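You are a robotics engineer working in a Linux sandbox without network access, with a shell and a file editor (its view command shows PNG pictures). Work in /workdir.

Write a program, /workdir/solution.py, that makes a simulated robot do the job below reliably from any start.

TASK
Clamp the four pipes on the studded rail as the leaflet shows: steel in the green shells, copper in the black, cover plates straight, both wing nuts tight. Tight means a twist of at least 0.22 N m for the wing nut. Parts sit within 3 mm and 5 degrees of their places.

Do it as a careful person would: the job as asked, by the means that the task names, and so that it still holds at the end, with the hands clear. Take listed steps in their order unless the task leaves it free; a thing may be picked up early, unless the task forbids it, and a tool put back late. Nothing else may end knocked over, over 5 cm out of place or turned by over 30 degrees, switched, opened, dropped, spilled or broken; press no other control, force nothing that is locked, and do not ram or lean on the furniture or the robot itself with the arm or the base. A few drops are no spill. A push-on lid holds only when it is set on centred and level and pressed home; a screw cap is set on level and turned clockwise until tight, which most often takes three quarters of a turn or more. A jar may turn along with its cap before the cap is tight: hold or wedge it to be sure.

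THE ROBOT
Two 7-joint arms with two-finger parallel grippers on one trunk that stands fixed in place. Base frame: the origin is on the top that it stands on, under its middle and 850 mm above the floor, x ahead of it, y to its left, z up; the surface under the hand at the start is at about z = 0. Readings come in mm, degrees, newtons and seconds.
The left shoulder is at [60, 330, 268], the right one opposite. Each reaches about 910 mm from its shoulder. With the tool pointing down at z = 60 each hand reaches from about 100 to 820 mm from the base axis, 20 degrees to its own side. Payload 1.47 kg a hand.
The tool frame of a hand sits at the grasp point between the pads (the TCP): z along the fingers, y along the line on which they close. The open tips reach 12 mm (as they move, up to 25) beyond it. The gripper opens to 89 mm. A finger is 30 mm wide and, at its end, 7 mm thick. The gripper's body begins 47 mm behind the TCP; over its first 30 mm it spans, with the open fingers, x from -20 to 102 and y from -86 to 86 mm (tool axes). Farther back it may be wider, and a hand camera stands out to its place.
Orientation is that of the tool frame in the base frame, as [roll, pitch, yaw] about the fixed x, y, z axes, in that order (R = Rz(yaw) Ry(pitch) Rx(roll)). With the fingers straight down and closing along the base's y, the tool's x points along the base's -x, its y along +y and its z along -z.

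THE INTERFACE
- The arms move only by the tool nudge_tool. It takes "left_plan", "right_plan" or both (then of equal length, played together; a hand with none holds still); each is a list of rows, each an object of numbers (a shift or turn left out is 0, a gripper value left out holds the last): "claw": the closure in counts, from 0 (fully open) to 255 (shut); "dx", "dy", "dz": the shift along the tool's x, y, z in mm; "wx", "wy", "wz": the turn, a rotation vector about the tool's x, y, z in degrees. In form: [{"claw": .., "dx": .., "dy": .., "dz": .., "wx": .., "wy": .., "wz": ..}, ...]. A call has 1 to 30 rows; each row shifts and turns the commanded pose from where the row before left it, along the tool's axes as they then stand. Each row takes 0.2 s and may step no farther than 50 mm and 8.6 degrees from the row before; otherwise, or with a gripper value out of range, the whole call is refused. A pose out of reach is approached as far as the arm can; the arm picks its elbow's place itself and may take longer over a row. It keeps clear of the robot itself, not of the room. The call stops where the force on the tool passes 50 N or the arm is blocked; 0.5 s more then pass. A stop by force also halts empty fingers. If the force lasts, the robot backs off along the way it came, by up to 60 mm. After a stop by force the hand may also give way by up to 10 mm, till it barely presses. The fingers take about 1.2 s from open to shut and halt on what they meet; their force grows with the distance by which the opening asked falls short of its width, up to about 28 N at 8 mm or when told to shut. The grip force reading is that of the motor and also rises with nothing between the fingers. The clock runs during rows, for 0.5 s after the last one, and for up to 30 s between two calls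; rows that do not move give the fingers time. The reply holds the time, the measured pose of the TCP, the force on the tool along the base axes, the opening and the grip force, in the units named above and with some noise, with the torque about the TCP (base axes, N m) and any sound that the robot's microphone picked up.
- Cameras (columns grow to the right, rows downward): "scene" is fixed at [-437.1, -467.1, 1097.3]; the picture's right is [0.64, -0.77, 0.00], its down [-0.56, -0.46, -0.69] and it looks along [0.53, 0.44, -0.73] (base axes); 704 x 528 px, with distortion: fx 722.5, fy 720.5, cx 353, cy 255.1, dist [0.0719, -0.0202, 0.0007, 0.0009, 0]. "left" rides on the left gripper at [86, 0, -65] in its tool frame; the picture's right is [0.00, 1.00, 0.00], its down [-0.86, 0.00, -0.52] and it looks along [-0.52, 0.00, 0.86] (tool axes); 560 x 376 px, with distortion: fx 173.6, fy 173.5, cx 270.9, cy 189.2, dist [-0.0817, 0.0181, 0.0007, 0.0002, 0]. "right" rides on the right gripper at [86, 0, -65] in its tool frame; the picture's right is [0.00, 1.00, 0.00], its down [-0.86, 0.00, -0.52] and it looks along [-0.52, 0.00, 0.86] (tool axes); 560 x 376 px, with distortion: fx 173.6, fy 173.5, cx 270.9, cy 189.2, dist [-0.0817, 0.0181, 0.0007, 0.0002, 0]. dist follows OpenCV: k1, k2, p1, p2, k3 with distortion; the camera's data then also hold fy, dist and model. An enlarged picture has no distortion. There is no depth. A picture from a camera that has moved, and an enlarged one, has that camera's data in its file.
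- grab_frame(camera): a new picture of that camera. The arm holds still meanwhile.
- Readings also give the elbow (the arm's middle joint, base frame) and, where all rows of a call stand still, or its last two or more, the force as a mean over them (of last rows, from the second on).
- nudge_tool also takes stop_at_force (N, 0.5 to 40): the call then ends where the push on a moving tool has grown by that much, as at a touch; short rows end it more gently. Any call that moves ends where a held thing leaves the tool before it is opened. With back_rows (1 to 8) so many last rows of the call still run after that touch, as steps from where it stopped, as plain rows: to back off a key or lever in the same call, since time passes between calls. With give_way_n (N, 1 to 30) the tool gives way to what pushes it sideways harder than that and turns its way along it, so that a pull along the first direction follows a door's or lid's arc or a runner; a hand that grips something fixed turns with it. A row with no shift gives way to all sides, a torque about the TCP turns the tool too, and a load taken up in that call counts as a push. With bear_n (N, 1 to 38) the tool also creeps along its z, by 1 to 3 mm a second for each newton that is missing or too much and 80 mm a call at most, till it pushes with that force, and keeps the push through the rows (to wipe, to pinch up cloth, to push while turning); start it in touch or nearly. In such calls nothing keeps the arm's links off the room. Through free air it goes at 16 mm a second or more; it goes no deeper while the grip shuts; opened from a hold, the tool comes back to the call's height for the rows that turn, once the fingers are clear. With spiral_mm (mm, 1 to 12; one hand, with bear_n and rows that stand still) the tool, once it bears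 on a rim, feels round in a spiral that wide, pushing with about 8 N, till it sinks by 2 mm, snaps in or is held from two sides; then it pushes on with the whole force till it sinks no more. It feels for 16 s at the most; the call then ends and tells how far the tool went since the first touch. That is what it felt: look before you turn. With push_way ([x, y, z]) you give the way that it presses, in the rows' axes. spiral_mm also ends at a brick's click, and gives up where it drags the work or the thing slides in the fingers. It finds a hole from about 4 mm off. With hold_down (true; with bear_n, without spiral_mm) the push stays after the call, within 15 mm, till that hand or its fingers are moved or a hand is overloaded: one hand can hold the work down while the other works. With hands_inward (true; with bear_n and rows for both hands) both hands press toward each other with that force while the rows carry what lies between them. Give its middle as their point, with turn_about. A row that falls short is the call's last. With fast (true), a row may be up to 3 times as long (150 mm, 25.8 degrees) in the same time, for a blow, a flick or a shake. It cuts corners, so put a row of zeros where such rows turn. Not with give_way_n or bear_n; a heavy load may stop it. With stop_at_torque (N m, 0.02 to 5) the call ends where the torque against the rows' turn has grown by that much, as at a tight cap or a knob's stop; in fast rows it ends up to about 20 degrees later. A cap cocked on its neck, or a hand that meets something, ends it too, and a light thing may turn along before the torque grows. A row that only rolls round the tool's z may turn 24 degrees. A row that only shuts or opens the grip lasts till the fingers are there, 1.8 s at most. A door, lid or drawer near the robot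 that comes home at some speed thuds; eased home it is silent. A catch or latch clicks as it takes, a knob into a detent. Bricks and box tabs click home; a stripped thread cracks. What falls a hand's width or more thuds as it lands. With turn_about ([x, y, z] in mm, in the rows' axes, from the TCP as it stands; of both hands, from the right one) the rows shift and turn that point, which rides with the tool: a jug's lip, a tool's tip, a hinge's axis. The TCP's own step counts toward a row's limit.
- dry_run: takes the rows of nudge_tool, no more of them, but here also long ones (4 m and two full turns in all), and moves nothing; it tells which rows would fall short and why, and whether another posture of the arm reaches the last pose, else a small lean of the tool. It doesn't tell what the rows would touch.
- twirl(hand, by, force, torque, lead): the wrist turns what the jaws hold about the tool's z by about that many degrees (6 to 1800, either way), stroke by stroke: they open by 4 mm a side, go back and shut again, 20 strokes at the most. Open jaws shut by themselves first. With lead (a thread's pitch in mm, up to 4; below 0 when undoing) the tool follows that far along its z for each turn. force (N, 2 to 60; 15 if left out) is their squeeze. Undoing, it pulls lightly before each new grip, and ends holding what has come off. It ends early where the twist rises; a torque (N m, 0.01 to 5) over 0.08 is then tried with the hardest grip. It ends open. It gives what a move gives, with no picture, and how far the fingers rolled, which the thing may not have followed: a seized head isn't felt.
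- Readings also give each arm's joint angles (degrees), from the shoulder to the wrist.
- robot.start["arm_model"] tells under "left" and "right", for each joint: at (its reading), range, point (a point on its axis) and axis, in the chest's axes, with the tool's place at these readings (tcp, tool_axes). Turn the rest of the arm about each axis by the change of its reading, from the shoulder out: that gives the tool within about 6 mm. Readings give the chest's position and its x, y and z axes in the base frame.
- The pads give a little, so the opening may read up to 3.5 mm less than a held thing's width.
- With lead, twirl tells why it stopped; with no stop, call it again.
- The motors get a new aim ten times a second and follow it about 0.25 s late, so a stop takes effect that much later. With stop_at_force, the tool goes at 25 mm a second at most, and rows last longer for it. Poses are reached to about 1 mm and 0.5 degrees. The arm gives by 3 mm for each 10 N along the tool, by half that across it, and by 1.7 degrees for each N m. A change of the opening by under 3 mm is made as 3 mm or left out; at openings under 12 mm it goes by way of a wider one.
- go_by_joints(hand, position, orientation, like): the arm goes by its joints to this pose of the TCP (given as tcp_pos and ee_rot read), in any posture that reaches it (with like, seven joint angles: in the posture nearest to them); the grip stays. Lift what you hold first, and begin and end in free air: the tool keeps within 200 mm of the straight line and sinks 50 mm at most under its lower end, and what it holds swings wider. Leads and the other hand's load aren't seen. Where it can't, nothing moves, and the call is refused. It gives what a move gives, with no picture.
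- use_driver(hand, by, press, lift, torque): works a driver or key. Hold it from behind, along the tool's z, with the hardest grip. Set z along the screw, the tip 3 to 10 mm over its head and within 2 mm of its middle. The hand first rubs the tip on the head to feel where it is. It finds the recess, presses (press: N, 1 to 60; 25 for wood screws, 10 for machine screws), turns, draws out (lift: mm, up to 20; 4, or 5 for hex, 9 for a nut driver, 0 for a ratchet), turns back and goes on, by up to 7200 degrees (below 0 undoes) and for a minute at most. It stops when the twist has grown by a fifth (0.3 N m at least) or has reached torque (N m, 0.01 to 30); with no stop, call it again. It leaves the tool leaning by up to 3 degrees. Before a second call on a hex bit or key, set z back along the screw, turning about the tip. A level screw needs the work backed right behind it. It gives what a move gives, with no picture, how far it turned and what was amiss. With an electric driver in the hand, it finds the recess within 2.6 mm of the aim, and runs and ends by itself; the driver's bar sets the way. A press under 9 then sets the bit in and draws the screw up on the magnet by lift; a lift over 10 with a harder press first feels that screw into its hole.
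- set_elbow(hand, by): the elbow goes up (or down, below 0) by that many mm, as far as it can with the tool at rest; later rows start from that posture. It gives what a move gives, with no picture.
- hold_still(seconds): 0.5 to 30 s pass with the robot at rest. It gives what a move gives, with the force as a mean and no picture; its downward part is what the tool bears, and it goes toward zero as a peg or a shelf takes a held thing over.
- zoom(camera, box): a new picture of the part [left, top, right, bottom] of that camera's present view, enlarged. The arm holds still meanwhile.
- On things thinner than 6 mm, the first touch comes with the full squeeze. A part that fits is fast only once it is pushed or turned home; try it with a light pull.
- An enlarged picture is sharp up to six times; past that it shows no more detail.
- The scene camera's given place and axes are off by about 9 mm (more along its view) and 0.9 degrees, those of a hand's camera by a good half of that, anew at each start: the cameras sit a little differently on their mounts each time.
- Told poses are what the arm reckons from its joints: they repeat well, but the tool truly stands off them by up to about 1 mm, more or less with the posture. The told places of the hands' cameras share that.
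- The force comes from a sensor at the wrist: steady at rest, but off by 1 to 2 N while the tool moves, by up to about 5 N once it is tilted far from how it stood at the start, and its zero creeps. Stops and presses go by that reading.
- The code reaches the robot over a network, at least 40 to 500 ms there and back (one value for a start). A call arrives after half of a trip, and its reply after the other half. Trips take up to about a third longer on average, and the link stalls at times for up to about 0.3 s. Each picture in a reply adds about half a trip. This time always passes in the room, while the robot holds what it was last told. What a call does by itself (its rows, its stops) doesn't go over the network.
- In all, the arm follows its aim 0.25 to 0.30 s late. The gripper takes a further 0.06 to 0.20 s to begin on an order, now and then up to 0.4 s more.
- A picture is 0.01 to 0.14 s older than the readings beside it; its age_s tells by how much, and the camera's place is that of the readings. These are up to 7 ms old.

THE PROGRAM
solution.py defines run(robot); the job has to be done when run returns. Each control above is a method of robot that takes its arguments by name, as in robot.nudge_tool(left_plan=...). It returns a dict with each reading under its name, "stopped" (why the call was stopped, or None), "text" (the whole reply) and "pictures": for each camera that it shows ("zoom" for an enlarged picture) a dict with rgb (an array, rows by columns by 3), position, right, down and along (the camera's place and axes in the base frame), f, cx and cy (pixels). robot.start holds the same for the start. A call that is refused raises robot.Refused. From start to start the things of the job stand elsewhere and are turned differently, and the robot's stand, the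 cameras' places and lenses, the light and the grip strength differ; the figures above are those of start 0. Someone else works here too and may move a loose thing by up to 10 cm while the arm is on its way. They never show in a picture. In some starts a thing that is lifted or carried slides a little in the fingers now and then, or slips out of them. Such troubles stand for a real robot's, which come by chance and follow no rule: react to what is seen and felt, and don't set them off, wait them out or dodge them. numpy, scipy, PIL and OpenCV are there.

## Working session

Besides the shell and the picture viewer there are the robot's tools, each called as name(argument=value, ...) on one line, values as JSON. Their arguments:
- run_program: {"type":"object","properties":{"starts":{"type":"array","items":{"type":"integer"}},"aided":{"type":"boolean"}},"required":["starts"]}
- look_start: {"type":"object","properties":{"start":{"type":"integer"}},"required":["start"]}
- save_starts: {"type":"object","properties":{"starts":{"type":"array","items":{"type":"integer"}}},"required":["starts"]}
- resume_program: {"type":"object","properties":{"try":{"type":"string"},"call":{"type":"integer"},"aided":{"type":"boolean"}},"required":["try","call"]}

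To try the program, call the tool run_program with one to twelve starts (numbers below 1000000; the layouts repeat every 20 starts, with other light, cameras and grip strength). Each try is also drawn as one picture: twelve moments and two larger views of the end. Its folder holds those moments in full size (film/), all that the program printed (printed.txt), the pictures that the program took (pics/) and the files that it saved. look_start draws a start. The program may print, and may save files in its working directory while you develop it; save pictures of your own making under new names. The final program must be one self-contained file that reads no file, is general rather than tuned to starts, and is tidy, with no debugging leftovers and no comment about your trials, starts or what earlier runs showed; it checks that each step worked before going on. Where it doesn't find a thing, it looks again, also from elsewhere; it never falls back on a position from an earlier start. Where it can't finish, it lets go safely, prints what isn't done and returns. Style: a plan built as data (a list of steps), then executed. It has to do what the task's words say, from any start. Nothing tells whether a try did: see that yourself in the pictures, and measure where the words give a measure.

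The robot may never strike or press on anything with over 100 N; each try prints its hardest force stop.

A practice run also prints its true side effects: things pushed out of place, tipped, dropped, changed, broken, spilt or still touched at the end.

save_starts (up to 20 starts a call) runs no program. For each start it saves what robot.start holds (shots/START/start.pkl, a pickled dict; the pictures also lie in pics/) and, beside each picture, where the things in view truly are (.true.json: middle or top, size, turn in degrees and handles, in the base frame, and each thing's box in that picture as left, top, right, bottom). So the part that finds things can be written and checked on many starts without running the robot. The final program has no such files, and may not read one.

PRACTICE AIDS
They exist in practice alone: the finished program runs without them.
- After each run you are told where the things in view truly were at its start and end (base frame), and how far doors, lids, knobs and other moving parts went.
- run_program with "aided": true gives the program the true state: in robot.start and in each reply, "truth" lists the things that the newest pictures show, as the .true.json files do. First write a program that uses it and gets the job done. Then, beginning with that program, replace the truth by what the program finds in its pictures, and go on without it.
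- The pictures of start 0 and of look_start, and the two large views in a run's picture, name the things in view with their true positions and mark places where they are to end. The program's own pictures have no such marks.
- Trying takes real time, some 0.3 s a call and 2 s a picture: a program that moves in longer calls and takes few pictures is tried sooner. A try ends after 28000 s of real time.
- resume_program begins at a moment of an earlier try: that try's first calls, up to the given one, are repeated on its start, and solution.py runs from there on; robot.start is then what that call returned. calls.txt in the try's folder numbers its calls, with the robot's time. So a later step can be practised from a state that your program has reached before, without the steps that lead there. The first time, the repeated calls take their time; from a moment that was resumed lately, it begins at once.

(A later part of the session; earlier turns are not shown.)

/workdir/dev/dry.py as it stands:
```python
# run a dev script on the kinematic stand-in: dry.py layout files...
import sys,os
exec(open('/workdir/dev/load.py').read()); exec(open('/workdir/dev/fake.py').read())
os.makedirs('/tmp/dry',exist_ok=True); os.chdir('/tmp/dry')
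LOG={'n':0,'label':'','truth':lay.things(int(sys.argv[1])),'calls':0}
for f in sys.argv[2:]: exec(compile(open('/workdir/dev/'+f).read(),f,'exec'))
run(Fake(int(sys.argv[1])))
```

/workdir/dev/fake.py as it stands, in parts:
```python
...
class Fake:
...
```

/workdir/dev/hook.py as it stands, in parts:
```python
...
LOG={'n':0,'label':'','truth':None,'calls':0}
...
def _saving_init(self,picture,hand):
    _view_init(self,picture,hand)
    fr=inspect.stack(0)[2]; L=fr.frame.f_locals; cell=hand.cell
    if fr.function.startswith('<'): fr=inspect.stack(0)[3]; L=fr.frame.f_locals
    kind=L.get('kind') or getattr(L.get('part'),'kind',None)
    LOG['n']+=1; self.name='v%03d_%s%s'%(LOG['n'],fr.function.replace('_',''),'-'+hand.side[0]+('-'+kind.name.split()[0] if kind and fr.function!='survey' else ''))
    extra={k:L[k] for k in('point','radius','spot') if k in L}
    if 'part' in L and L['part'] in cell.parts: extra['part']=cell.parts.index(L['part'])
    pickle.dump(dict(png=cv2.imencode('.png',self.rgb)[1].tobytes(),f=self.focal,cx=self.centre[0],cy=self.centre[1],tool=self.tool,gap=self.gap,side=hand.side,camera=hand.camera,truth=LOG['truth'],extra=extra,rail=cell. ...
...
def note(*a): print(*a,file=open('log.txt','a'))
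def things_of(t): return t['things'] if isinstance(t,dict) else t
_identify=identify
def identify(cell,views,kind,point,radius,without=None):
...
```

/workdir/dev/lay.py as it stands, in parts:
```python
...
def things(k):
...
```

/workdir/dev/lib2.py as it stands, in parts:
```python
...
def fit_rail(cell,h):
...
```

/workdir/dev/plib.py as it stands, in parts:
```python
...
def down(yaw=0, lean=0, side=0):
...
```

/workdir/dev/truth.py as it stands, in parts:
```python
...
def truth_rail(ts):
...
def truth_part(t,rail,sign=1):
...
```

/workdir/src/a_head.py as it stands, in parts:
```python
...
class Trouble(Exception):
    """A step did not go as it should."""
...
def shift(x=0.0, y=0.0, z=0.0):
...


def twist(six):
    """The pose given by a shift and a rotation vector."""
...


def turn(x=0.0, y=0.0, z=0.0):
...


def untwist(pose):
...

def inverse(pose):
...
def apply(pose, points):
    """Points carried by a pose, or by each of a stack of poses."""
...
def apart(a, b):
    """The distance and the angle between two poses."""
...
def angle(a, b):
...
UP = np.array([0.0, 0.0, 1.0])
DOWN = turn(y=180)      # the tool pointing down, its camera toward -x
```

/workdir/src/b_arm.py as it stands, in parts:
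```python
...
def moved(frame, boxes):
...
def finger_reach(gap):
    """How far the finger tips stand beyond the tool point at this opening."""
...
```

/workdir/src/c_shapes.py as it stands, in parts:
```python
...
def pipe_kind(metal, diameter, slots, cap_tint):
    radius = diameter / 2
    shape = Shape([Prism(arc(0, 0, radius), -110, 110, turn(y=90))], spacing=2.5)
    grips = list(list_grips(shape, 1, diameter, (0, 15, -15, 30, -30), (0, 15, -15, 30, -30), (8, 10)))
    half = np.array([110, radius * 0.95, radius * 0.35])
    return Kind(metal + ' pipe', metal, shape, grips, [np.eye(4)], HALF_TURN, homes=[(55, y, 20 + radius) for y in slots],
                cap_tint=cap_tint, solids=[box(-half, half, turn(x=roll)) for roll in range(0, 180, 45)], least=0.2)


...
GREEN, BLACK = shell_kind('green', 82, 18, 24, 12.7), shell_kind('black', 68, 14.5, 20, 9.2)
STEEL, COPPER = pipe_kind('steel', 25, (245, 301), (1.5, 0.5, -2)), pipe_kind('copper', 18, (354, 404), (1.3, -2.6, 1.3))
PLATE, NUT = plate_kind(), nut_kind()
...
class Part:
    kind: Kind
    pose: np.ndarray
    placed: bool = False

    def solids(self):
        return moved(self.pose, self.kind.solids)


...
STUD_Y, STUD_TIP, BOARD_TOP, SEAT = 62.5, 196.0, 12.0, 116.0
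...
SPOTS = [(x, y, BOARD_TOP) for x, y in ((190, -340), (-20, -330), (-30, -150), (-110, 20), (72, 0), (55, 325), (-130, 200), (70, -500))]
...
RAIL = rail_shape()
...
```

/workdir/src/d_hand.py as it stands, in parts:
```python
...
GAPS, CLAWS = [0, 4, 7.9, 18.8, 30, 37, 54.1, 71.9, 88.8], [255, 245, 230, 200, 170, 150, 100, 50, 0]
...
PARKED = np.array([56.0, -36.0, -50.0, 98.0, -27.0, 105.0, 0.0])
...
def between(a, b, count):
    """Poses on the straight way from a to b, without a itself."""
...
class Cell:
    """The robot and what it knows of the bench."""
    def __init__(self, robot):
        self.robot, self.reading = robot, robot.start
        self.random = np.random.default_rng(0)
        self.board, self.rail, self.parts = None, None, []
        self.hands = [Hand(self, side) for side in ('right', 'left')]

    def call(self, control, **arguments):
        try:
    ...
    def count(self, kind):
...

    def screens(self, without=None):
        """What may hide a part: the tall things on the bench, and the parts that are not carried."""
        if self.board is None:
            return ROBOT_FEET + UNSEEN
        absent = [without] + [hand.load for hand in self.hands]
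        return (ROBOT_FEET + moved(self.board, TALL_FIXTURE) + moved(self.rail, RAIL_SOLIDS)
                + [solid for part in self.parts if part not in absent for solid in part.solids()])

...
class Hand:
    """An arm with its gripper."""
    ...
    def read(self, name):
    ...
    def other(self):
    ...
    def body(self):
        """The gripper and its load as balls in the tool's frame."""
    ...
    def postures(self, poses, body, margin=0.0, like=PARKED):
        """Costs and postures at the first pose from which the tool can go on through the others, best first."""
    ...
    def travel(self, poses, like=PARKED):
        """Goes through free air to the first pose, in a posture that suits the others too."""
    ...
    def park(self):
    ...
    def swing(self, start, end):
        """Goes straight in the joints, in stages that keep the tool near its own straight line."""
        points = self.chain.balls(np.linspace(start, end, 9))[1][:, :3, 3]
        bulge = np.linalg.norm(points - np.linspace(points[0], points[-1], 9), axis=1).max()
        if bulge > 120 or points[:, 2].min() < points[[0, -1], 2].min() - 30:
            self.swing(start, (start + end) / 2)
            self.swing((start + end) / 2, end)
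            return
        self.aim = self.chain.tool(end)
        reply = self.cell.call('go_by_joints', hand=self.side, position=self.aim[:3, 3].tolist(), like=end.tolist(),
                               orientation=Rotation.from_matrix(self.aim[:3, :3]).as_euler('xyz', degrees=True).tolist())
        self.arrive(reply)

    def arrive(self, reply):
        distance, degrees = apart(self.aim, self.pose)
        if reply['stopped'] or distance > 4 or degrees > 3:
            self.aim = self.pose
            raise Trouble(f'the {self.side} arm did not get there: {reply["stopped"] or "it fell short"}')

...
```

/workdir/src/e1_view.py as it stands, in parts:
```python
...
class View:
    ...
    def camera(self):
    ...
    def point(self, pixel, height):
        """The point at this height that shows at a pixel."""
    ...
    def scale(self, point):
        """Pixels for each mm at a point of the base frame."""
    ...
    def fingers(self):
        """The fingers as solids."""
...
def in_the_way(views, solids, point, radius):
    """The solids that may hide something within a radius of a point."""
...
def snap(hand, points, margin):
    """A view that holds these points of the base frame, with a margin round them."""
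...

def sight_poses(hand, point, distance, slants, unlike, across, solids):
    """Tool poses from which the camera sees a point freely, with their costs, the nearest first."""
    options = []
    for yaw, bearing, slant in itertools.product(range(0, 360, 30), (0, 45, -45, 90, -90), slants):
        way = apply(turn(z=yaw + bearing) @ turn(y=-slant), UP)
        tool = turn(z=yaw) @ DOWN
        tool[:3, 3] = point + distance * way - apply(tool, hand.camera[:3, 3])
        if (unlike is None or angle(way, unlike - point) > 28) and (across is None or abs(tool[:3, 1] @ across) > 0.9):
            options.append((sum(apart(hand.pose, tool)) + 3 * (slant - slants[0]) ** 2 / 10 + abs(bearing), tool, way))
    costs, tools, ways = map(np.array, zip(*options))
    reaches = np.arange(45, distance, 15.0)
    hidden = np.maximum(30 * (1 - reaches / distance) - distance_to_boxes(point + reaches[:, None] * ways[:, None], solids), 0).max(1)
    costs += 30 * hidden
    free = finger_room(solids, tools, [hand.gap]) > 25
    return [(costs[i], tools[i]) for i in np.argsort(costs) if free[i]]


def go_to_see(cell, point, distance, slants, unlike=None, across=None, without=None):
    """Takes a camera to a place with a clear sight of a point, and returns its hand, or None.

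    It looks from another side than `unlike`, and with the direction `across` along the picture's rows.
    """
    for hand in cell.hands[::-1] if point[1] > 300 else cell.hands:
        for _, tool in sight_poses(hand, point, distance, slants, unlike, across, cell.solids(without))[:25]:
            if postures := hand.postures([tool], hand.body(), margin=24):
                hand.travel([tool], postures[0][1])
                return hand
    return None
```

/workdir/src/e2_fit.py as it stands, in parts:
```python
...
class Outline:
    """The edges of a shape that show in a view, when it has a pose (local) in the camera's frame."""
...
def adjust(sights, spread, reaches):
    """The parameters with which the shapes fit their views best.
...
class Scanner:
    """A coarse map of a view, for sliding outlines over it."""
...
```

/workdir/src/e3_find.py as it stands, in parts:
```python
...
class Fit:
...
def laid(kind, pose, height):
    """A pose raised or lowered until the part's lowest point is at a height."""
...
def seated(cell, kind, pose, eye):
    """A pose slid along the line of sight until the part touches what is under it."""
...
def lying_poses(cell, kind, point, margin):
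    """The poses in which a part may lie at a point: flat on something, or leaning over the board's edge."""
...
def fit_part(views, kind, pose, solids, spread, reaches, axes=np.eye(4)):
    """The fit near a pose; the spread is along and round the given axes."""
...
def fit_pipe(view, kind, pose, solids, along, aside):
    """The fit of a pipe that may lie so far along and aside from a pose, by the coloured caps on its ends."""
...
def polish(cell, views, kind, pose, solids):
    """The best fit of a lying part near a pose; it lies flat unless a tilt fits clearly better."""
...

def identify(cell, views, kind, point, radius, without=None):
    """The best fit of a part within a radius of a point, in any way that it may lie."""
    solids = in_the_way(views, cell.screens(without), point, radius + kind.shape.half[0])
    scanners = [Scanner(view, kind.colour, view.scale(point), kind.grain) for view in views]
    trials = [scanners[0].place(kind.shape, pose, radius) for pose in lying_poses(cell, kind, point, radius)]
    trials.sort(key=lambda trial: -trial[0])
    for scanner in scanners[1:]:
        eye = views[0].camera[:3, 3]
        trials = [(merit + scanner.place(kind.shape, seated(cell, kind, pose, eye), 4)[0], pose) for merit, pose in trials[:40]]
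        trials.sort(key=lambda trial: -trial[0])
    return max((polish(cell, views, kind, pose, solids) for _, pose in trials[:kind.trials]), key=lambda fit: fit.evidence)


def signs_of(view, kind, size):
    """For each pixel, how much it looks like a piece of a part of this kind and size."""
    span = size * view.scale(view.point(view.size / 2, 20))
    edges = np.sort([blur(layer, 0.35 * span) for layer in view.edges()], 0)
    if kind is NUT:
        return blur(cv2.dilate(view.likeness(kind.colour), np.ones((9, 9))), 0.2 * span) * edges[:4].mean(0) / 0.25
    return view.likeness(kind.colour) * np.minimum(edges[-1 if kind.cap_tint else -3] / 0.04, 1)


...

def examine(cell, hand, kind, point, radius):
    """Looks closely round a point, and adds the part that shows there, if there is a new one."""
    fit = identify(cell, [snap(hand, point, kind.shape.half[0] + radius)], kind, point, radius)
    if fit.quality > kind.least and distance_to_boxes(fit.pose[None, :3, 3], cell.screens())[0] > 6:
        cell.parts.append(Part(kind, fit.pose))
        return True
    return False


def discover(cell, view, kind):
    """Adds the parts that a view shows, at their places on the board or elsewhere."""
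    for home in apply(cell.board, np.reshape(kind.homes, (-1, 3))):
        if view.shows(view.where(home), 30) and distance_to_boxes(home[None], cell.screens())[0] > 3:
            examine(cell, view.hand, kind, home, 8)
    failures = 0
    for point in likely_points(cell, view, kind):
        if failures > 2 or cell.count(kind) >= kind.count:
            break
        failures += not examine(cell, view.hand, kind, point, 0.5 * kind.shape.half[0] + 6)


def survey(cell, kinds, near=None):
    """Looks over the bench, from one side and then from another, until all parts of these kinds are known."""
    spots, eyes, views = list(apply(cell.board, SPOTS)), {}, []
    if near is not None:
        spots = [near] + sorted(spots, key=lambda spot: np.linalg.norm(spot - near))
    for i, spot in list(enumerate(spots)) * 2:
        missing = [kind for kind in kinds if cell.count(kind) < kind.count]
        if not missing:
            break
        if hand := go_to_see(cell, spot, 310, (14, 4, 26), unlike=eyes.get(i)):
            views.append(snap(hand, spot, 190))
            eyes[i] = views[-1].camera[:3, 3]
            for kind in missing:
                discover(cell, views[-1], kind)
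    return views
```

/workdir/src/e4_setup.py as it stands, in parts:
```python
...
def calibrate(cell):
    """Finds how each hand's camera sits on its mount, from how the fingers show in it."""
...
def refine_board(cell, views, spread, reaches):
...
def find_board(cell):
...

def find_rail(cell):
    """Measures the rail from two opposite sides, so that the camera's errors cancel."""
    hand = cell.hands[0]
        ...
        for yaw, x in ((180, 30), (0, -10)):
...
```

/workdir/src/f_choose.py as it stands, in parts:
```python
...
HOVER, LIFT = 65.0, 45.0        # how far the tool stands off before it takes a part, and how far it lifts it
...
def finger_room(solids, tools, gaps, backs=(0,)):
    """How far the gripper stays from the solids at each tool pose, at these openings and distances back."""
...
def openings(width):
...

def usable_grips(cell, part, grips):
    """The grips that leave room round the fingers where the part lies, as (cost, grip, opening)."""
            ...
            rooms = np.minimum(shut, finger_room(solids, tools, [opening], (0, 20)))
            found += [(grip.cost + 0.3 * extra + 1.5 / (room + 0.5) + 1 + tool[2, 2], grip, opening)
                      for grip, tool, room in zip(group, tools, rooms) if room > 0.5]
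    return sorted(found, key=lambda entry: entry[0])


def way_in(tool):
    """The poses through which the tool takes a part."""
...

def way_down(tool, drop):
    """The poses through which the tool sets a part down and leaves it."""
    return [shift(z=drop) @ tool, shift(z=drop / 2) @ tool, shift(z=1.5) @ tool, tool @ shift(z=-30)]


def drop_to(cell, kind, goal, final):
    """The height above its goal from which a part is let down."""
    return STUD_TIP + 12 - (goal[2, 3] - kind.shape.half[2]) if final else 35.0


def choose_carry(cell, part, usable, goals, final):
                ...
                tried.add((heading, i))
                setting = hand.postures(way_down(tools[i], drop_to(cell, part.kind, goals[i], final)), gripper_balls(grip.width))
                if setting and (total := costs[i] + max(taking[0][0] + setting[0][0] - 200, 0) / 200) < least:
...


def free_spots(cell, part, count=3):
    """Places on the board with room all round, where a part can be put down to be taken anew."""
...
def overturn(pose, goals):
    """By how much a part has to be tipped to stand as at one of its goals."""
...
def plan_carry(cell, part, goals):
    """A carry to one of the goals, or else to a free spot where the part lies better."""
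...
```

```bash
cd /workdir; python3 - <<'E'
p='src/c_shapes.py'; s=open(p).read()
s=s.replace("(1.3, -2.6, 1.3)","(2, -4, 2)").replace("least=0.2)","least=0.25)")
s=s.replace("""    placed: bool = False

""","""    placed: bool = False
    shunned: list = field(default_factory=list)     # the grips that have failed on it

""")
open(p,'w').write(s)

p='src/d_hand.py'; s=open(p).read()
s=s.replace("""        self.board, self.rail, self.parts = None, None, []
""","""        self.board, self.rail, self.parts = None, None, []
        self.last_seen = {}     # for a kind, where one of its parts went missing
        self.eyes = {}          # for a spot on the bench, from where it was last looked at
""")
s=s.replace("""    def screens(self""","""    def lose(self, part):
        self.parts.remove(part)
        self.last_seen[part.kind] = np.r_[part.pose[:2, 3], BOARD_TOP]

    def screens(self""")
s=s.replace("""        reply = self.cell.call('go_by_joints', hand=self.side, position=self.aim[:3, 3].tolist(), like=end.tolist(),
                               orientation=Rotation.from_matrix(self.aim[:3, :3]).as_euler('xyz', degrees=True).tolist())
        self.arrive(reply)
""","""        self.arrive(self.move('go_by_joints', hand=self.side, position=goal[:3, 3].tolist(), like=end.tolist(),
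                              orientation=Rotation.from_matrix(goal[:3, :3]).as_euler('xyz', degrees=True).tolist()), goal)

    def move(self, control, **arguments):
        \"\"\"Makes a move, tells why it stopped, if it did, and minds that the load is still held.\"\"\"
        gap = self.gap
        stopped = self.cell.call(control, **arguments)['stopped']
        self.aim = self.pose
        if part := self.load:
            part.pose = self.pose @ self.load_pose
            if 'left the tool' in str(stopped) or self.gap < max(gap - 6, gap / 2):
                self.load = None
                self.cell.lose(part)
                raise Trouble(f'the {part.kind.name} slipped out of the fingers')
        return stopped
""")
s=s.replace("        self.aim = self.chain.tool(end)\n","        goal = self.chain.tool(end)\n")
a=s.index("    def arrive(self, reply):")
s=s[:a]+'''    def arrive(self, stopped, goal):
        distance, degrees = apart(goal, self.pose)
        if stopped or distance > 4 or degrees > 3:
            raise Trouble(f'the {self.side} arm did not get there: {stopped or "it fell short"}')
        self.aim = goal

    def nudge(self, rows, **options):
        return self.move('nudge_tool', **{f'{self.side}_plan': rows}, **options)

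    def rows(self, goal, step):
        distance, degrees = apart(self.aim, goal)
        poses = [self.aim] + between(self.aim, goal, int(np.clip(max(distance / step, degrees / 7), 0, 29)) + 1)
        return [dict(zip(('dx', 'dy', 'dz', 'wx', 'wy', 'wz'), untwist(inverse(a) @ b).tolist())) for a, b in zip(poses, poses[1:])]

    def glide(self, goal, step=25.0):
        """Goes straight to a pose."""
        self.arrive(self.nudge(self.rows(goal, step)), goal)

    def feel(self, goal, force=4.0, step=4.0):
        """Goes slowly toward a pose, and tells whether a touch ended the way."""
        touched = bool(self.nudge(self.rows(goal, step), stop_at_force=force))
        if not touched:
            self.aim = goal
        return touched

    def press(self, force, rows, **options):
        """Bears straight down through these rows."""
        return self.nudge(rows, bear_n=force, push_way=(-UP @ self.aim[:3, :3]).tolist(), **options)

    def claw(self, closure):
        aim = self.aim
        if not self.nudge([{'claw': closure}]):
            self.aim = aim

    def open(self, gap):
        self.load = None
        if abs(gap - self.gap) > 2:
            self.claw(round(float(np.interp(gap, GAPS, CLAWS))))

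    def shut(self):
        self.claw(255)
'''
open(p,'w').write(s)

p='src/e3_find.py'; s=open(p).read()
a=s.index("def identify"); b=s.index("def signs_of")
s=s[:a]+'''def identify(cell, views, kind, point, radius, guess=None, without=None):
    """The best fit of a part within a radius of a point, in any way that it may lie."""
    solids = in_the_way(views, cell.screens(without), point, radius + kind.shape.half[0])
    expected = [] if guess is None else [polish(cell, views, kind, guess, solids)]
    if expected and kind.cap_tint:
        return expected[0]
    scanners = [Scanner(view, kind.colour, view.scale(point), kind.grain) for view in views]
    trials = [scanners[0].place(kind.shape, pose, radius) for pose in lying_poses(cell, kind, point, radius)]
    trials.sort(key=lambda trial: -trial[0])
    for scanner in scanners[1:]:
        eye = views[0].camera[:3, 3]
        trials = [(merit + scanner.place(kind.shape, seated(cell, kind, pose, eye), 4)[0], pose) for merit, pose in trials[:40]]
        trials.sort(key=lambda trial: -trial[0])
    fits = expected + [polish(cell, views, kind, pose, solids) for _, pose in trials[:kind.trials]]
    return max(fits, key=lambda fit: fit.evidence)


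'''+s[b:]
s=s.replace('''def examine(cell, hand, kind, point, radius):''','''def examine(cell, hand, kind, point, radius, guess=None):''')
s=s.replace("kind, point, radius)\n    if fit.quality > kind.least and","kind, point, radius, guess)\n    if fit.quality > kind.least and")
s=s.replace("""            examine(cell, view.hand, kind, home, 8)""","""            examine(cell, view.hand, kind, home, 8, shift(*home - cell.board[:3, 3]) @ cell.board)""")
a=s.index("def survey")
s=s[:a]+'''def survey(cell, kinds, near=None):
    """Looks over the bench, from one side and then from another, until all parts of these kinds are known."""
    spots, views = list(apply(cell.board, SPOTS)), []
    if near is not None:
        spots = [near, near] + sorted(spots, key=lambda spot: np.linalg.norm(spot - near))
    for spot in spots * 2:
        missing, key = [kind for kind in kinds if cell.count(kind) < kind.count], tuple(np.round(spot / 20))
        if not missing:
            break
        if hand := go_to_see(cell, spot, 310, (14, 4, 26), unlike=cell.eyes.get(key)):
            views.append(snap(hand, spot, 190))
            cell.eyes[key] = views[-1].camera[:3, 3]
            for kind in missing:
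                discover(cell, views[-1], kind)
    return views
'''
open(p,'w').write(s)

p='src/e1_view.py'; s=open(p).read()
s=s.replace("def sight_poses(hand, point, distance, slants, unlike, across, solids):","def sight_poses(hand, point, distance, slants, unlike, solids):")
s=s.replace("if (unlike is None or angle(way, unlike - point) > 28) and (across is None or abs(tool[:3, 1] @ across) > 0.9):","if unlike is None or angle(way, unlike - point) > 28:")
a=s.index("def go_to_see")
s=s[:a]+'''def go_to_see(cell, point, distance, slants, unlike=None, without=None):
    """Takes a camera to a clear sight of a point, from another side than `unlike`; returns its hand, or None."""
    for hand in cell.hands[::-1] if point[1] > 300 else cell.hands:
        for _, tool in sight_poses(hand, point, distance, slants, unlike, cell.solids(without))[:25]:
            if postures := hand.postures([tool], hand.body(), margin=24):
                with contextlib.suppress(Trouble):
                    hand.travel([tool], postures[0][1])
                    return hand
    return None
'''
open(p,'w').write(s)

p='src/e4_setup.py'; s=open(p).read()
a=s.index("def find_rail")
s=s[:a]+'''def fit_rail(cell, views, rail, spread, reaches):
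    """The fit of the rail and the shells on it, near a pose."""
    placed = [part for part in cell.parts if part.placed]
    pieces = [(RAIL, None, shift(z=SEAT), None)] + [(part.kind.shape, part.kind.colour, inverse(cell.rail) @ part.pose, part)
                                                    for part in placed if part.kind in (GREEN, BLACK)]
    others = {piece[3]: [solid for part in cell.parts if part is not piece[3] and part.pose[2, 3] > SEAT for solid in part.solids()]
              for piece in pieces}
    sights = [(view, shape, colour, moved(rail @ inverse(cell.rail), others[part]) + view.fingers(),
               lambda six, seen=inverse(view.camera) @ rail, place=place: seen @ twist(six) @ place)
              for view in views for shape, colour, place, part in pieces]
    six = adjust(sights, spread, reaches)
    outlines = [(Outline(view, shape, place(six), solids), colour) for view, shape, colour, solids, place in sights]
    evidence = sum(outline.evidence(colour) for outline, colour in outlines)
    return Fit(evidence / (sum(outline.weights.sum() for outline, _ in outlines) + 50), evidence, rail @ twist(six))


def find_rail(cell):
    """Measures the rail from two opposite sides, so that the camera's errors cancel."""
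    hand = cell.hands[0]
    for radius, yaws, height in ((25, 6, 255), (120, 40, 330)):
        views = []
        for yaw, x in ((180, 30), (0, -10)):
            hand.travel([cell.rail @ shift(x, 0, height) @ turn(z=yaw) @ DOWN])
            views.append(snap(hand, apply(cell.rail, [(x, y, SEAT) for x in (-50, 50) for y in (-100, 100)]), radius))
        top = cell.rail @ shift(z=SEAT)
        scanner = Scanner(views[0], None, views[0].scale(top[:3, 3]), 1.2)
        _, top = max((scanner.place(RAIL, top @ turn(z=yaw), radius) for yaw in np.arange(-yaws, yaws + 1, 1.5)), key=lambda trial: trial[0])
        fit = max((fit_rail(cell, views, guess, [3, 3, 2, 0.01, 0.01, 1.5], [4, 3, 2, 1.5, 1, 1, 0.7])
                   for guess in (top @ shift(z=-SEAT), cell.rail)), key=lambda fit: fit.evidence)
        if fit.quality > 0.1:
            move_rail(cell, shift(z=-fit.pose[2, 3]) @ fit.pose)
            return
    raise Trouble('the rail was not found')


def move_rail(cell, rail):
    for part in cell.parts:
        if part.pose[2, 3] > SEAT:
            part.pose = rail @ inverse(cell.rail) @ part.pose
    cell.rail = rail


def get_ready(cell):
    """Finds the board, the rail and the parts."""
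    calibrate(cell)
    find_board(cell)
    find_rail(cell)
    views = survey(cell, [PLATE, GREEN, BLACK, NUT]) + survey(cell, [COPPER, STEEL], apply(cell.board, STEEL.homes[1]))
    refine_board(cell, views, 3, [4, 3, 2, 1.5, 1])
    if apart(cell.board, cell.rail)[0] < 8:
        cell.board = shift(*cell.rail[:3, 3] - cell.board[:3, 3]) @ cell.board
'''
open(p,'w').write(s)

p='src/f_choose.py'; s=open(p).read()
s=s.replace('''def way_down(tool, drop):
    """The poses through which the tool sets a part down and leaves it."""
    return [shift(z=drop) @ tool, shift(z=drop / 2) @ tool, shift(z=1.5) @ tool, tool @ shift(z=-30)]


def drop_to(cell, kind, goal, final):
    """The height above its goal from which a part is let down."""
    return STUD_TIP + 12 - (goal[2, 3] - kind.shape.half[2]) if final else 35.0
''','''def headroom(kind, pose):
    """The height above a pose from which a part is let down, or to which it is lifted."""
    return max(STUD_TIP + 12 - (pose[2, 3] - kind.shape.half[2]), LIFT) if pose[2, 3] > SEAT else LIFT


def way_down(kind, goal, grip_pose):
    """The poses through which the tool sets a part down and leaves it; on its stud a nut is also turned."""
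    tool, drop = goal @ grip_pose, headroom(kind, goal)
    turning = [tool @ turn(z=yaw) for yaw in (45, 90, 135, 185)] if kind is NUT and goal[2, 3] > SEAT else []
    return [shift(z=drop) @ tool, shift(z=drop / 2) @ tool, shift(z=1.5) @ tool, tool @ shift(z=-30), *turning]
''')
s=s.replace("way_down(tools[i], drop_to(cell, part.kind, goals[i], final))","way_down(part.kind, goals[i], grip.pose)")
s=s.replace("""            found += [(grip.cost + 0.3 * extra + 1.5 / (room + 0.5) + 1 + tool[2, 2], grip, opening)
""","""            found += [(grip.cost + 0.3 * extra + 1.5 / (room + 0.5) + 1 + tool[2, 2] + failures(part, grip), grip, opening)
""")
s=s.replace('''def usable_grips(''','''def failures(part, grip):
    """How often a grip like this one has failed on the part."""
    return sum(other.width == grip.width and apart(other.pose, grip.pose)[1] < 20 for other in part.shunned)


def usable_grips(''')
open(p,'w').write(s)
E
cat > src/g_handle.py <<'E'

# ---------------------------------------------------------------- taking and putting

def look_at(hand, part, margin):
    return snap(hand, apply(part.pose, part.kind.shape.corners), margin)


def nearest_twin(kind, pose, like):
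    return min((pose @ twin for twin in kind.twins), key=lambda twin: apart(twin, like)[1])


def fit_on_rail(cell, view, part, pose):
    """The fit of a part near a level pose on the rail."""
    kind, solids = part.kind, [solid for other in cell.parts if other is not part for solid in other.solids()]
    if kind.cap_tint:
        return fit_pipe(view, kind, pose, solids, 20, 1.5)
    fits = [fit_part([view], kind, pose @ turn(z=yaw), solids, [2, 2, 0.01, 0.01, 0.01, 5], [3, 2, 1.2, 0.8, 0.6]) for yaw in (0, 9, -9)]
    return max(fits, key=lambda fit: fit.evidence)


def remeasure(cell, hand, part, radius):
    """Measures a part anew from where the hand is; it is lost if it does not show within the radius."""
    kind, view = part.kind, look_at(hand, part, radius + 8)
    if part.pose[2, 3] > SEAT:
        fit = fit_on_rail(cell, view, part, part.pose)
    else:
        fit = identify(cell, [view], kind, part.pose[:3, 3], radius, part.pose, part)
    if fit.quality < kind.least:
        cell.lose(part)
        raise Trouble(f'the {kind.name} is not where it was')
    part.pose = nearest_twin(kind, fit.pose, part.pose)


def grasp(hand, part, grip):
    """Goes in along the fingers and shuts them on the part."""
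    tool, opening = part.pose @ grip.pose, hand.gap
    hand.glide(tool @ shift(z=-30))
    if not hand.feel(tool, 5) or apart(hand.pose, tool)[0] < 1.5:
        hand.shut()
        if -3.7 < hand.gap - grip.width < 2 and hand.gap > 1.5:
            x, _, z, _, pitch, _ = untwist(inverse(hand.pose) @ tool)
            hand.load, hand.load_pose = part, twist([x, 0, z, 0, pitch, 0]) @ inverse(grip.pose)
            return
        hand.open(opening)
    part.shunned.append(grip)
    hand.glide(tool @ shift(z=-HOVER))
    raise Trouble(f'the fingers did not get hold of the {part.kind.name}')


def seen_in_hand(hand):
    """The load's pose in the tool's frame, as the camera shows it."""
    part, pose = hand.load, hand.pose @ hand.load_pose
    if part.kind.cap_tint:
        return hand.load_pose
    view = snap(hand, apply(pose, part.kind.shape.corners), 12)
    fit = fit_part([view], part.kind, pose, [], [3, 0.3, 2, 0.5, 5, 1], [4, 3, 2, 1.2, 0.8, 0.6], hand.pose)
    return inverse(hand.pose) @ fit.pose


def take(cell, part, carry):
    hand, grip, planned = carry.hand, carry.grip, part.pose
    hand.open(carry.opening)
    hand.travel(way_in(planned @ grip.pose), carry.taking)
    remeasure(cell, hand, part, 12)
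    if max(apart(planned, part.pose)) > 9 or finger_room(cell.solids(part), (part.pose @ grip.pose)[None], [hand.gap, grip.width])[0] < -0.5:
        raise Trouble(f'the {part.kind.name} needs another grip')
    grasp(hand, part, grip)
    hand.load_origin, hand.load_seen = part.pose, seen_in_hand(hand)
    hand.glide(shift(z=headroom(part.kind, part.pose)) @ hand.aim)


def bring(hand, goal, like):
    """Carries the load to above a goal, and allows for its sliding in the fingers on the way."""
    kind = hand.load.kind
    hand.travel(way_down(kind, goal, inverse(hand.load_pose)), like)
    seen = seen_in_hand(hand)
    distance, degrees = apart(hand.load_seen, seen)
    if distance > 1 or degrees > 1.5:
        hand.load_pose, hand.load_seen = seen @ inverse(hand.load_seen) @ hand.load_pose, seen


def lower(hand, goal, start=12.0):
    """Lets the load down to a goal until it touches."""
    tool = goal @ inverse(hand.load_pose)
    hand.glide(shift(z=start) @ tool)
    hand.feel(shift(z=-2.5) @ tool, 3, 2)


def release(hand):
    """Opens a little, and draws back to where the camera sees the part."""
    rise, start = headroom(hand.load.kind, hand.load.pose), hand.aim
    hand.open(openings(hand.gap)[1])
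    if start[2, 2] > -0.99:
        hand.glide(start @ shift(z=-30))
    hand.glide(shift(z=start[2, 3] + rise - hand.aim[2, 3]) @ hand.aim)


def put_down(cell, hand, goal, like=PARKED):
    """Sets the load on the bench."""
    part = hand.load
    bring(hand, goal, like)
    lower(hand, goal)
    release(hand)
    part.pose, part.shunned = goal, []
    remeasure(cell, hand, part, 20)


# ---------------------------------------------------------------- mounting

def above(hand, goal):
    """How high the load is above its goal."""
    return (hand.pose @ hand.load_pose)[2, 3] - goal[2, 3]


def feed_over_stud(hand, goal):
    """Finds the stud with the hole of the load, and lets the load down it as far as it goes."""
    rim = STUD_TIP - goal[2, 3] + hand.load.kind.shape.half[2]
    hand.glide(shift(z=rim + 4) @ goal @ inverse(hand.load_pose))
    hand.press(4, [{}] * 6, give_way_n=1.5)
    if above(hand, goal) > rim - 5:
        hand.press(5, [{}] * 2, spiral_mm=4)
    for _ in range(2):
        if 1.5 < above(hand, goal) < rim - 5:
            hand.press(4, [{}] * min(30, 4 + int(above(hand, goal) / 3)), give_way_n=1.5)


def measure_mounted(cell, hand, part, place):
    """The poses of a part and of its place on the rail, as one view shows both."""
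    points = apply(part.pose, part.kind.shape.corners)
    if part.kind.cap_tint:
        points = np.vstack([part.pose[:3, 3], points[(points - part.pose[:3, 3]) @ hand.pose[:3, 0] > 0]])
    view = snap(hand, points, 25)
    rail = fit_rail(cell, [view], cell.rail, [2, 2, 0.01, 0.01, 0.01, 1], [4, 3, 2, 1.2, 0.8, 0.6]).pose
    fit = fit_on_rail(cell, view, part, rail @ inverse(cell.rail) @ part.pose)
    if fit.quality < 0.6 * part.kind.least:
        cell.lose(part)
        raise Trouble(f'the {part.kind.name} does not show in its place')
    return fit.pose, nearest_twin(part.kind, rail @ place, fit.pose), rail


def make_sure(cell, hand, part, grip, place):
    """Checks that a part sits in its place, and sets it right if it does not."""
    for _ in range(4):
        part.pose, goal, rail = measure_mounted(cell, hand, part, place)
        distance, degrees = apart(part.pose, goal)
        if distance < 2 and degrees < 2.5:
            part.pose, part.placed = cell.rail @ place, True
            distance, degrees = apart(rail, cell.rail)
            if distance > 2.5 or degrees > 1.2:
                find_rail(cell)
            return
        grasp(hand, part, grip)
        hand.glide(shift(z=1.5) @ hand.aim)
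        lower(hand, goal, 1.5)
        release(hand)
    raise Trouble(f'the {part.kind.name} does not stay in its place')


def lay_on(cell, carry, place):
    """Mounts the shell, pipe or plate that is held."""
    hand, goal = carry.hand, carry.goal
    part = hand.load
    if part.kind.cap_tint:
        lower(hand, goal)
    else:
        feed_over_stud(hand, goal)
    if abs(above(hand, goal)) > 3:
        raise Trouble(f'the {part.kind.name} did not come to its seat')
    release(hand)
    part.pose = goal
    make_sure(cell, hand, part, carry.grip, place)


def screw_on(cell, carry, place):
    raise Trouble('no screwing yet')
E
cat > src/h_job.py <<'E'

# ---------------------------------------------------------------- the job

@dataclass
class Step:
    words: str
    kind: Kind
    place: np.ndarray       # in the rail's frame
    mount: object = lay_on

    def goals(self, cell):
        turns = [turn(z=yaw) for yaw in range(0, 360, 45)] if self.kind is NUT else self.kind.twins
        return [cell.rail @ self.place @ twin for twin in turns]


def choose_part(cell, step):
    """The part that is easiest to bring to a step's place, and the carry that comes next for it."""
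    kind, goals = step.kind, step.goals(cell)
    if cell.count(kind) < kind.count:
        survey(cell, [kind], cell.last_seen.get(kind))
    parts = sorted((part for part in cell.parts if part.kind is kind and not part.placed),
                   key=lambda part: (part.pose[2, 3] < SEAT, round(overturn(part.pose, goals) / 45), part.pose[1, 3]))
    for part in parts:
        if overturn(part.pose, goals) < overturn(parts[0].pose, goals) + 100 and (carry := plan_carry(cell, part, goals)):
            return part, carry
    raise Trouble(f'no {kind.name} can be taken' if parts else f'no {kind.name} is to be found')


def recover(cell):
    """Brings the hands into the clear, and what they hold back to where it came from."""
    for hand in cell.hands:
        with contextlib.suppress(Trouble):
            if hand.load:
                hand.glide(shift(z=headroom(hand.load.kind, hand.load.pose)) @ hand.aim, 10)
                put_down(cell, hand, hand.load_origin)


def carry_out(cell, step, attempts=10):
    for attempt in range(attempts):
        try:
            part, carry = choose_part(cell, step)
            take(cell, part, carry)
            if not carry.final:
                put_down(cell, carry.hand, carry.goal, carry.setting)
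                continue
            bring(carry.hand, carry.goal, carry.setting)
            step.mount(cell, carry, step.place)
            return
        except Trouble as trouble:
            print(f'{step.words}: {trouble}')
            recover(cell)
    raise Trouble('every attempt failed')


STUDS, FLIPPED, ALONG_RAIL = (('left', STUD_Y), ('right', -STUD_Y)), turn(x=180), turn(z=90)
PLAN = [
    *[Step(f'green shell, grooves up, on the {stud} stud', GREEN, shift(0, y, 125)) for stud, y in STUDS],
    *[Step(f'{which} steel pipe', STEEL, shift(x, 0, 134.3) @ ALONG_RAIL) for which, x in (('far', 24), ('near', -24))],
    *[Step(f'green shell, grooves down, on the {stud} stud', GREEN, shift(0, y, 143.3) @ FLIPPED) for stud, y in STUDS],
    *[Step(f'black shell, grooves up, on the {stud} stud', BLACK, shift(0, y, 159.5)) for stud, y in STUDS],
    *[Step(f'{which} copper pipe', COPPER, shift(x, 0, 167.2) @ ALONG_RAIL) for which, x in (('far', 20), ('near', -20))],
    *[Step(f'black shell, grooves down, on the {stud} stud', BLACK, shift(0, y, 174.8) @ FLIPPED) for stud, y in STUDS],
    *[Step(f'cover plate on the {stud} stud', PLATE, shift(0, y, 184.6)) for stud, y in STUDS],
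    *[Step(f'wing nut tight on the {stud} stud', NUT, shift(0, y, 197.6), screw_on) for stud, y in STUDS],
]


def run(robot):
    cell, to_do = Cell(robot), list(PLAN)
    try:
        get_ready(cell)
        while to_do:
            carry_out(cell, to_do[0])
            print(f'Done: {to_do.pop(0).words}')
    except Trouble as trouble:
        print(f'Stopped: {trouble}. Not done: {"; ".join(step.words for step in to_do)}.')
    for hand in cell.hands:
        with contextlib.suppress(Trouble):
            hand.park()
E
sed -i 's/        self.load, self.load_pose = None, None      # the part in the fingers, and its pose in the tool.s frame/&\n        self.load_origin, self.load_seen = None, None       # where it was taken, and how the camera last showed it held/' src/d_hand.py; grep -n "load_origin" src/d_hand.py
```

```text
78:        self.load_origin, self.load_seen = None, None       # where it was taken, and how the camera last showed it held
```

```bash
cd /workdir; python3 - <<'E'
s=open('dev/hook.py').read()
a=s.index('_identify=identify')
s=s[:a]+'''_print=print
def print(*a,**k):
    if 'file' in k: return _print(*a,**k)
    note('##',round(LOG.get('t',0)),'call',LOG['calls'],*a)
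    if not str(a[0]).startswith('Done'): _print(round(LOG.get('t',0)),*a)
def truth_near(kind,p):
    ts=[t for t in things_of(LOG['truth'] or []) if t['name'].split()[0]==kind.name.split()[0]]
    if not ts: return 'no truth'
    t=min(ts,key=lambda t:np.linalg.norm(np.array(t['centre'])-p)); return 'err %s (yaw %s tilt %s)'%((p-np.array(t['centre'])).round(1),t['yaw'],t['tilt'])
def yaw_of(P): return round(float(np.degrees(np.arctan2(P[1,0],P[0,0]))),1)
def wrap(name,after=None,before=None):
    f=globals()[name]
    def g(*a,**k):
        if before: before(*a,**k)
        r=f(*a,**k)
        if after: after(r,*a,**k)
        return r
    globals()[name]=g
def state(cell):
    ix=lambda p: cell.parts.index(p) if p else None
    return dict(board=cell.board,rail=cell.rail,parts=[(p.kind.name,p.pose,p.placed) for p in cell.parts],hands=[(h.camera,h.aim,ix(h.load),h.load_pose,h.load_origin,h.load_seen) for h in cell.hands],reading={k:v for k,v in cell.reading.items() if k not in('pictures','truth')},start={k:(v if k!='pictures' else {c:{**p,'rgb':p['rgb'].shape} for c,p in v.items()}) for k,v in cell.robot.start.items() if k!='truth'},calls=LOG['calls'])
def save_state(cell,name): pickle.dump(state(cell),open('s%03d_%s.pkl'%(LOG['calls'],name),'wb'))
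def f1(x): return np.round(x,1)
wrap('identify',lambda f,cell,views,kind,point,*a,**k: note('  identify',[v.name for v in views],(point-cell.board[:3,3]).round(),'->',f1(f.pose[:3,3]-cell.board[:3,3]),'yaw',yaw_of(f.pose),'up',f.pose[2,:3],'q %.2f'%f.quality,truth_near(kind,f.pose[:3,3])))
wrap('fit_on_rail',lambda f,cell,view,part,pose: note('  on rail',view.name,f1(untwist(inverse(pose)@f.pose)),'q %.2f'%f.quality,truth_near(part.kind,f.pose[:3,3])))
wrap('fit_rail',lambda f,cell,views,*a: note('  rail',[v.name for v in views],f1(f.pose[:3,3]),yaw_of(f.pose),'q %.2f'%f.quality))
wrap('take',None,lambda cell,part,c: note(' take',LOG['calls'],part.kind.name,f1(part.pose[:3,3]-cell.board[:3,3]),c.hand.side,'FINAL' if c.final else 'stage','w %.1f o %.0f'%(c.grip.width,c.opening),'at',f1(c.grip.pose[:3,3]+c.grip.pose[:3,2]*finger_reach(c.grip.width)),'lean %.0f -> %.0f'%(angle((part.pose@c.grip.pose)[:3,2],-UP),angle((c.goal@c.grip.pose)[:3,2],-UP)),'goal',f1(c.goal[:3,3]-cell.board[:3,3]),'tip %.0f'%angle(c.goal[:3,2],UP)))
wrap('grasp',lambda r,hand,part,grip: note('  gap',hand.gap,'force',hand.read('force'),f1(untwist(hand.load_pose@grip.pose))))
wrap('seen_in_hand',lambda r,hand: note('  in hand',LOG['n'],f1(untwist(r@inverse(hand.load_pose))[3:]),f1(r[:3,3]-hand.load_pose[:3,3]),'gap',hand.gap,truth_near(hand.load.kind,(hand.pose@hand.load_pose)[:3,3])))
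wrap('release',None,lambda hand: note('  release at',f1(untwist(inverse(hand.cell.rail)@hand.load.pose)[:3]),hand.read('force')))
wrap('choose_part',None,lambda cell,step: save_state(cell,'choose'))
_move=Hand.move
def _noting_move(self,control,**a):
    p,t=self.pose,self.cell.reading['time_s']
    try: return _move(self,control,**a)
    finally:
        r=self.cell.reading; LOG['t']=r['time_s']
        if r['stopped'] or 'bear_n' in a: note('    move',LOG['calls'],{k:v for k,v in a.items() if k in('bear_n','spiral_mm','stop_at_force','stop_at_torque')},f1(self.pose[:3,3]-p[:3,3]),'F',self.read('force'),'T',self.read('wrist_torque'),'%.1fs'%(r['time_s']-t),(r['stopped'] or '')[:70])
Hand.move=_noting_move
'''
s=s.replace("if fr.function.startswith('<'):","if fr.function.startswith('<') or fr.function=='look_at':")
open('dev/hook.py','w').write(s)
E
cat > dev/stopnut.py <<'E'
class Halt(Exception): pass
def _halt(cell,carry,place):
    save_state(cell,'nut'); raise Halt
for _s in PLAN[-2:]: _s.mount=_halt
_run=run
def run(robot):
    w=time.time()
    try: _run(robot)
    except Halt: print('at the nut, call',LOG['calls'])
    print('wall',round(time.time()-w))
E
cat > dev/blind.py <<'E'
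# perception replaced by the model, for checking the logic and the ways offline
class _V:
    def __init__(s,hand): s.hand=hand; s.name='-'
def snap(hand,points,margin): return _V(hand)
def get_ready(cell):
    ts=things_of(cell.robot.start['truth']); cell.board=cell.rail=truth_rail(ts); cell.parts=[truth_part(t,cell.rail) for t in ts]
def identify(cell,views,kind,point,radius,guess=None,without=None): return Fit(1,1,guess)
def fit_on_rail(cell,view,part,pose): return Fit(1,1,pose)
def fit_rail(cell,views,rail,*a): return Fit(1,1,rail)
def seen_in_hand(hand): return hand.load_pose
def feed_over_stud(hand,goal): hand.glide(goal@inverse(hand.load_pose))
_g=grasp
def grasp(hand,part,grip): LOG['width']=grip.width; _g(hand,part,grip)
def _nut(cell,carry,place):
    h=carry.hand; p=h.load; h.glide(carry.goal@inverse(h.load_pose)); release(h); p.pose=carry.goal; p.placed=True
for _s in PLAN[-2:]: _s.mount=_nut
_co=carry_out
def carry_out(cell,step):
    try: _co(cell,step,4)
    except Trouble as e:
        p=min((p for p in cell.parts if p.kind is step.kind and not p.placed),key=lambda p:overturn(p.pose,step.goals(cell))); print('FAILED',step.words,p.pose[:3,3]-cell.rail[:3,3]); p.pose=step.goals(cell)[0]; p.placed=True
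E
rm -f /tmp/dry/*; time python3 dev/dry.py 0 hook.py blind.py; grep -v '^##' /tmp/dry/log.txt | grep take
```

```text
152 FAILED wing nut tight on the left stud [ 192. -435.   10.]
161 FAILED wing nut tight on the right stud [  30. -310.   20.]
 take 0 green shell [-129. -205.    9.] left FINAL w 30.0 o 46 at [22.   0.   3.5] lean 0 -> 0 goal [  0.   62.5 125. ] tip 0
 take 14 green shell [  22. -168.   21.] left FINAL w 30.0 o 46 at [0.  0.  2.1] lean 0 -> 0 goal [  0.  -62.5 125. ] tip 0
 take 26 steel pipe [ 55.  245.   32.5] left FINAL w 25.0 o 41 at [ 0.   0.  -5.8] lean 0 -> 0 goal [ 24.    0.  134.3] tip 0
 take 39 steel pipe [ 55.  301.   32.5] left FINAL w 25.0 o 41 at [-1.   0.  -3.7] lean 15 -> 15 goal [-24.    0.  134.3] tip 0
 take 53 green shell [ -45. -390.   21.] left FINAL w 30.0 o 46 at [-0.   0.   0.2] lean 0 -> 0 goal [  0.   62.5 143.3] tip 180
 take 64 green shell [ -45. -320.   21.] right FINAL w 30.0 o 46 at [-0.   0.   0.2] lean 0 -> 0 goal [  0.  -62.5 143.3] tip 180
 take 77 black shell [  56.  -250.    19.2] right FINAL w 30.0 o 46 at [ 0.  0. -2.] lean 0 -> 0 goal [  0.   62.5 159.5] tip 0
 take 91 black shell [-117.  -75.   16.] right FINAL w 30.0 o 46 at [ 0.  0. -2.] lean 15 -> 0 goal [  0.  -62.5 159.5] tip 0
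 take 105 copper pipe [ 55. 354.  29.] left FINAL w 18.0 o 34 at [ 0.   0.  -5.8] lean 0 -> 0 goal [ 20.    0.  167.2] tip 0
 take 119 copper pipe [ 55. 404.  29.] left FINAL w 18.0 o 34 at [ 0.   0.  -5.8] lean 0 -> 0 goal [-20.    0.  167.2] tip 0
 take 132 black shell [  56.  -390.    19.2] left FINAL w 68.0 o 84 at [0. 0. 2.] lean 0 -> 0 goal [  0.   62.5 174.8] tip 180
 take 145 black shell [  56.  -320.    19.2] left FINAL w 68.0 o 84 at [0. 0. 2.] lean 0 -> 0 goal [  0.  -62.5 174.8] tip 180
 take 157 cover plate [ 155.  -330.    23.5] left FINAL w 30.0 o 46 at [ 0.   0.  -2.4] lean 0 -> 0 goal [  0.   62.5 184.6] tip 0
 take 170 cover plate [ 155.  -265.    23.5] left FINAL w 66.0 o 82 at [ 0.   0.  -2.4] lean 0 -> 0 goal [  0.  -62.5 184.6] tip 0
 take 183 wing nut [ 268. -322.   20.] right stage w 20.9 o 37 at [-5.8 -1.6  0. ] lean 15 -> 2 goal [  30. -385.   20.] tip 90
 take 194 wing nut [  30. -385.   20.] right stage w 20.9 o 37 at [-5.8 -1.6  0. ] lean 2 -> 2 goal [  30. -310.   20.] tip 90
 take 205 wing nut [  30. -310.   20.] right stage w 20.9 o 37 at [-5.3 -3.5  0. ] lean 2 -> 2 goal [  30. -385.   20.] tip 90
 take 216 wing nut [  30. -385.   20.] right stage w 20.9 o 37 at [-5.8 -1.6  0. ] lean 2 -> 2 goal [  30. -310.   20.] tip 90
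 take 227 wing nut [  30. -310.   20.] right stage w 20.9 o 37 at [-5.3 -3.5  0. ] lean 2 -> 2 goal [  30. -385.   20.] tip 90
 take 238 wing nut [  30. -385.   20.] right stage w 20.9 o 37 at [-5.8 -1.6  0. ] lean 2 -> 2 goal [  30. -310.   20.] tip 90
 take 249 wing nut [  30. -310.   20.] right stage w 20.9 o 37 at [-5.3 -3.5  0. ] lean 2 -> 2 goal [  30. -385.   20.] tip 90
 take 260 wing nut [  30. -385.   20.] right stage w 20.9 o 37 at [-5.8 -1.6  0. ] lean 2 -> 2 goal [  30. -310.   20.] tip 90
real	1m8.716s
user	1m7.842s
sys	0m0.605s
```

```bash
cd /workdir; cat > dev/tmp.py <<'E'
exec(open('/workdir/dev/load.py').read()); exec(open('/workdir/dev/fake.py').read()); LOG={}
cell=Cell(Fake(0)); ts=lay.things(0); cell.board=cell.rail=truth_rail(ts); cell.parts=[truth_part(t,cell.rail) for t in ts if t['name']=='wing nut']
part=cell.parts[0]; spots=free_spots(cell,part); print(np.array(spots)-cell.rail[:3,3])
for yaw in (0,90,180,270):
    part.pose=shift(*spots[0]+8*UP)@turn(z=yaw)@turn(x=90)
    U=usable_grips(cell,part,NUT.grips); T=[u for u in U if u[1].width>40]
    if yaw==0: print(len(U),len(T),sorted({round(angle((part.pose@g.pose)[:3,2],-UP)*np.sign(g.pose[2,2]+1e-6)) for c,g,o in T}))
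    for rest in (np.eye(4),turn(x=17),turn(x=-17)):
        goal=laid(NUT,shift(*spots[1])@rest,12)
        if yaw==0: print([(round(c,1),round(angle((part.pose@g.pose)[:3,2],-UP)),round(angle((goal@g.pose)[:3,2],-UP)),round(float(finger_room(cell.solids(part),(shift(z=.8)@goal@g.pose)[None],[g.width,g.width+8])[0]),1)) for c,g,o in T if (goal@g.pose)[2,2]<-.28][:12])
E
python3 dev/tmp.py
```

```text
[[  30. -385.   12.]
 [  30. -310.   12.]
 [ -45. -385.   12.]]
206 130 [-45, -30, -15, 0, 15, 30]
[(np.float64(3.0), 30, 60, -33.8), (np.float64(3.1), 30, 60, -34.6), (np.float64(3.2), 30, 60, -37.3), (np.float64(3.2), 45, 45, -11.4), (np.float64(3.2), 30, 60, -37.9), (np.float64(3.3), 30, 60, -33.8), (np.float64(3.4), 30, 60, -34.6), (np.float64(3.4), 45, 45, -15.5), (np.float64(3.4), 45, 45, -14.6), (np.float64(3.4), 30, 60, -36.6), (np.float64(3.5), 45, 45, -12.5), (np.float64(3.5), 30, 60, -8.1)]
[(np.float64(2.2), 0, 73, -53.3), (np.float64(2.2), 0, 73, -3.4), (np.float64(2.3), 0, 73, -52.9), (np.float64(2.3), 0, 73, -2.9), (np.float64(2.5), 0, 73, -53.3), (np.float64(2.5), 0, 73, -3.4), (np.float64(2.6), 0, 73, -60.0), (np.float64(2.6), 0, 73, -9.4), (np.float64(2.6), 0, 73, -46.6), (np.float64(2.6), 0, 73, 3.3), (np.float64(2.6), 0, 73, -52.9), (np.float64(2.6), 0, 73, -2.9)]
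[(np.float64(3.2), 45, 62, -35.7), (np.float64(3.4), 45, 62, -39.6), (np.float64(3.4), 45, 62, -39.1), (np.float64(3.5), 45, 62, -36.4), (np.float64(3.5), 45, 62, -35.7), (np.float64(3.6), 45, 62, -38.4), (np.float64(3.7), 45, 62, -39.6), (np.float64(3.7), 45, 62, -39.1), (np.float64(3.8), 45, 62, -36.4), (np.float64(3.9), 45, 62, -38.4)]
```

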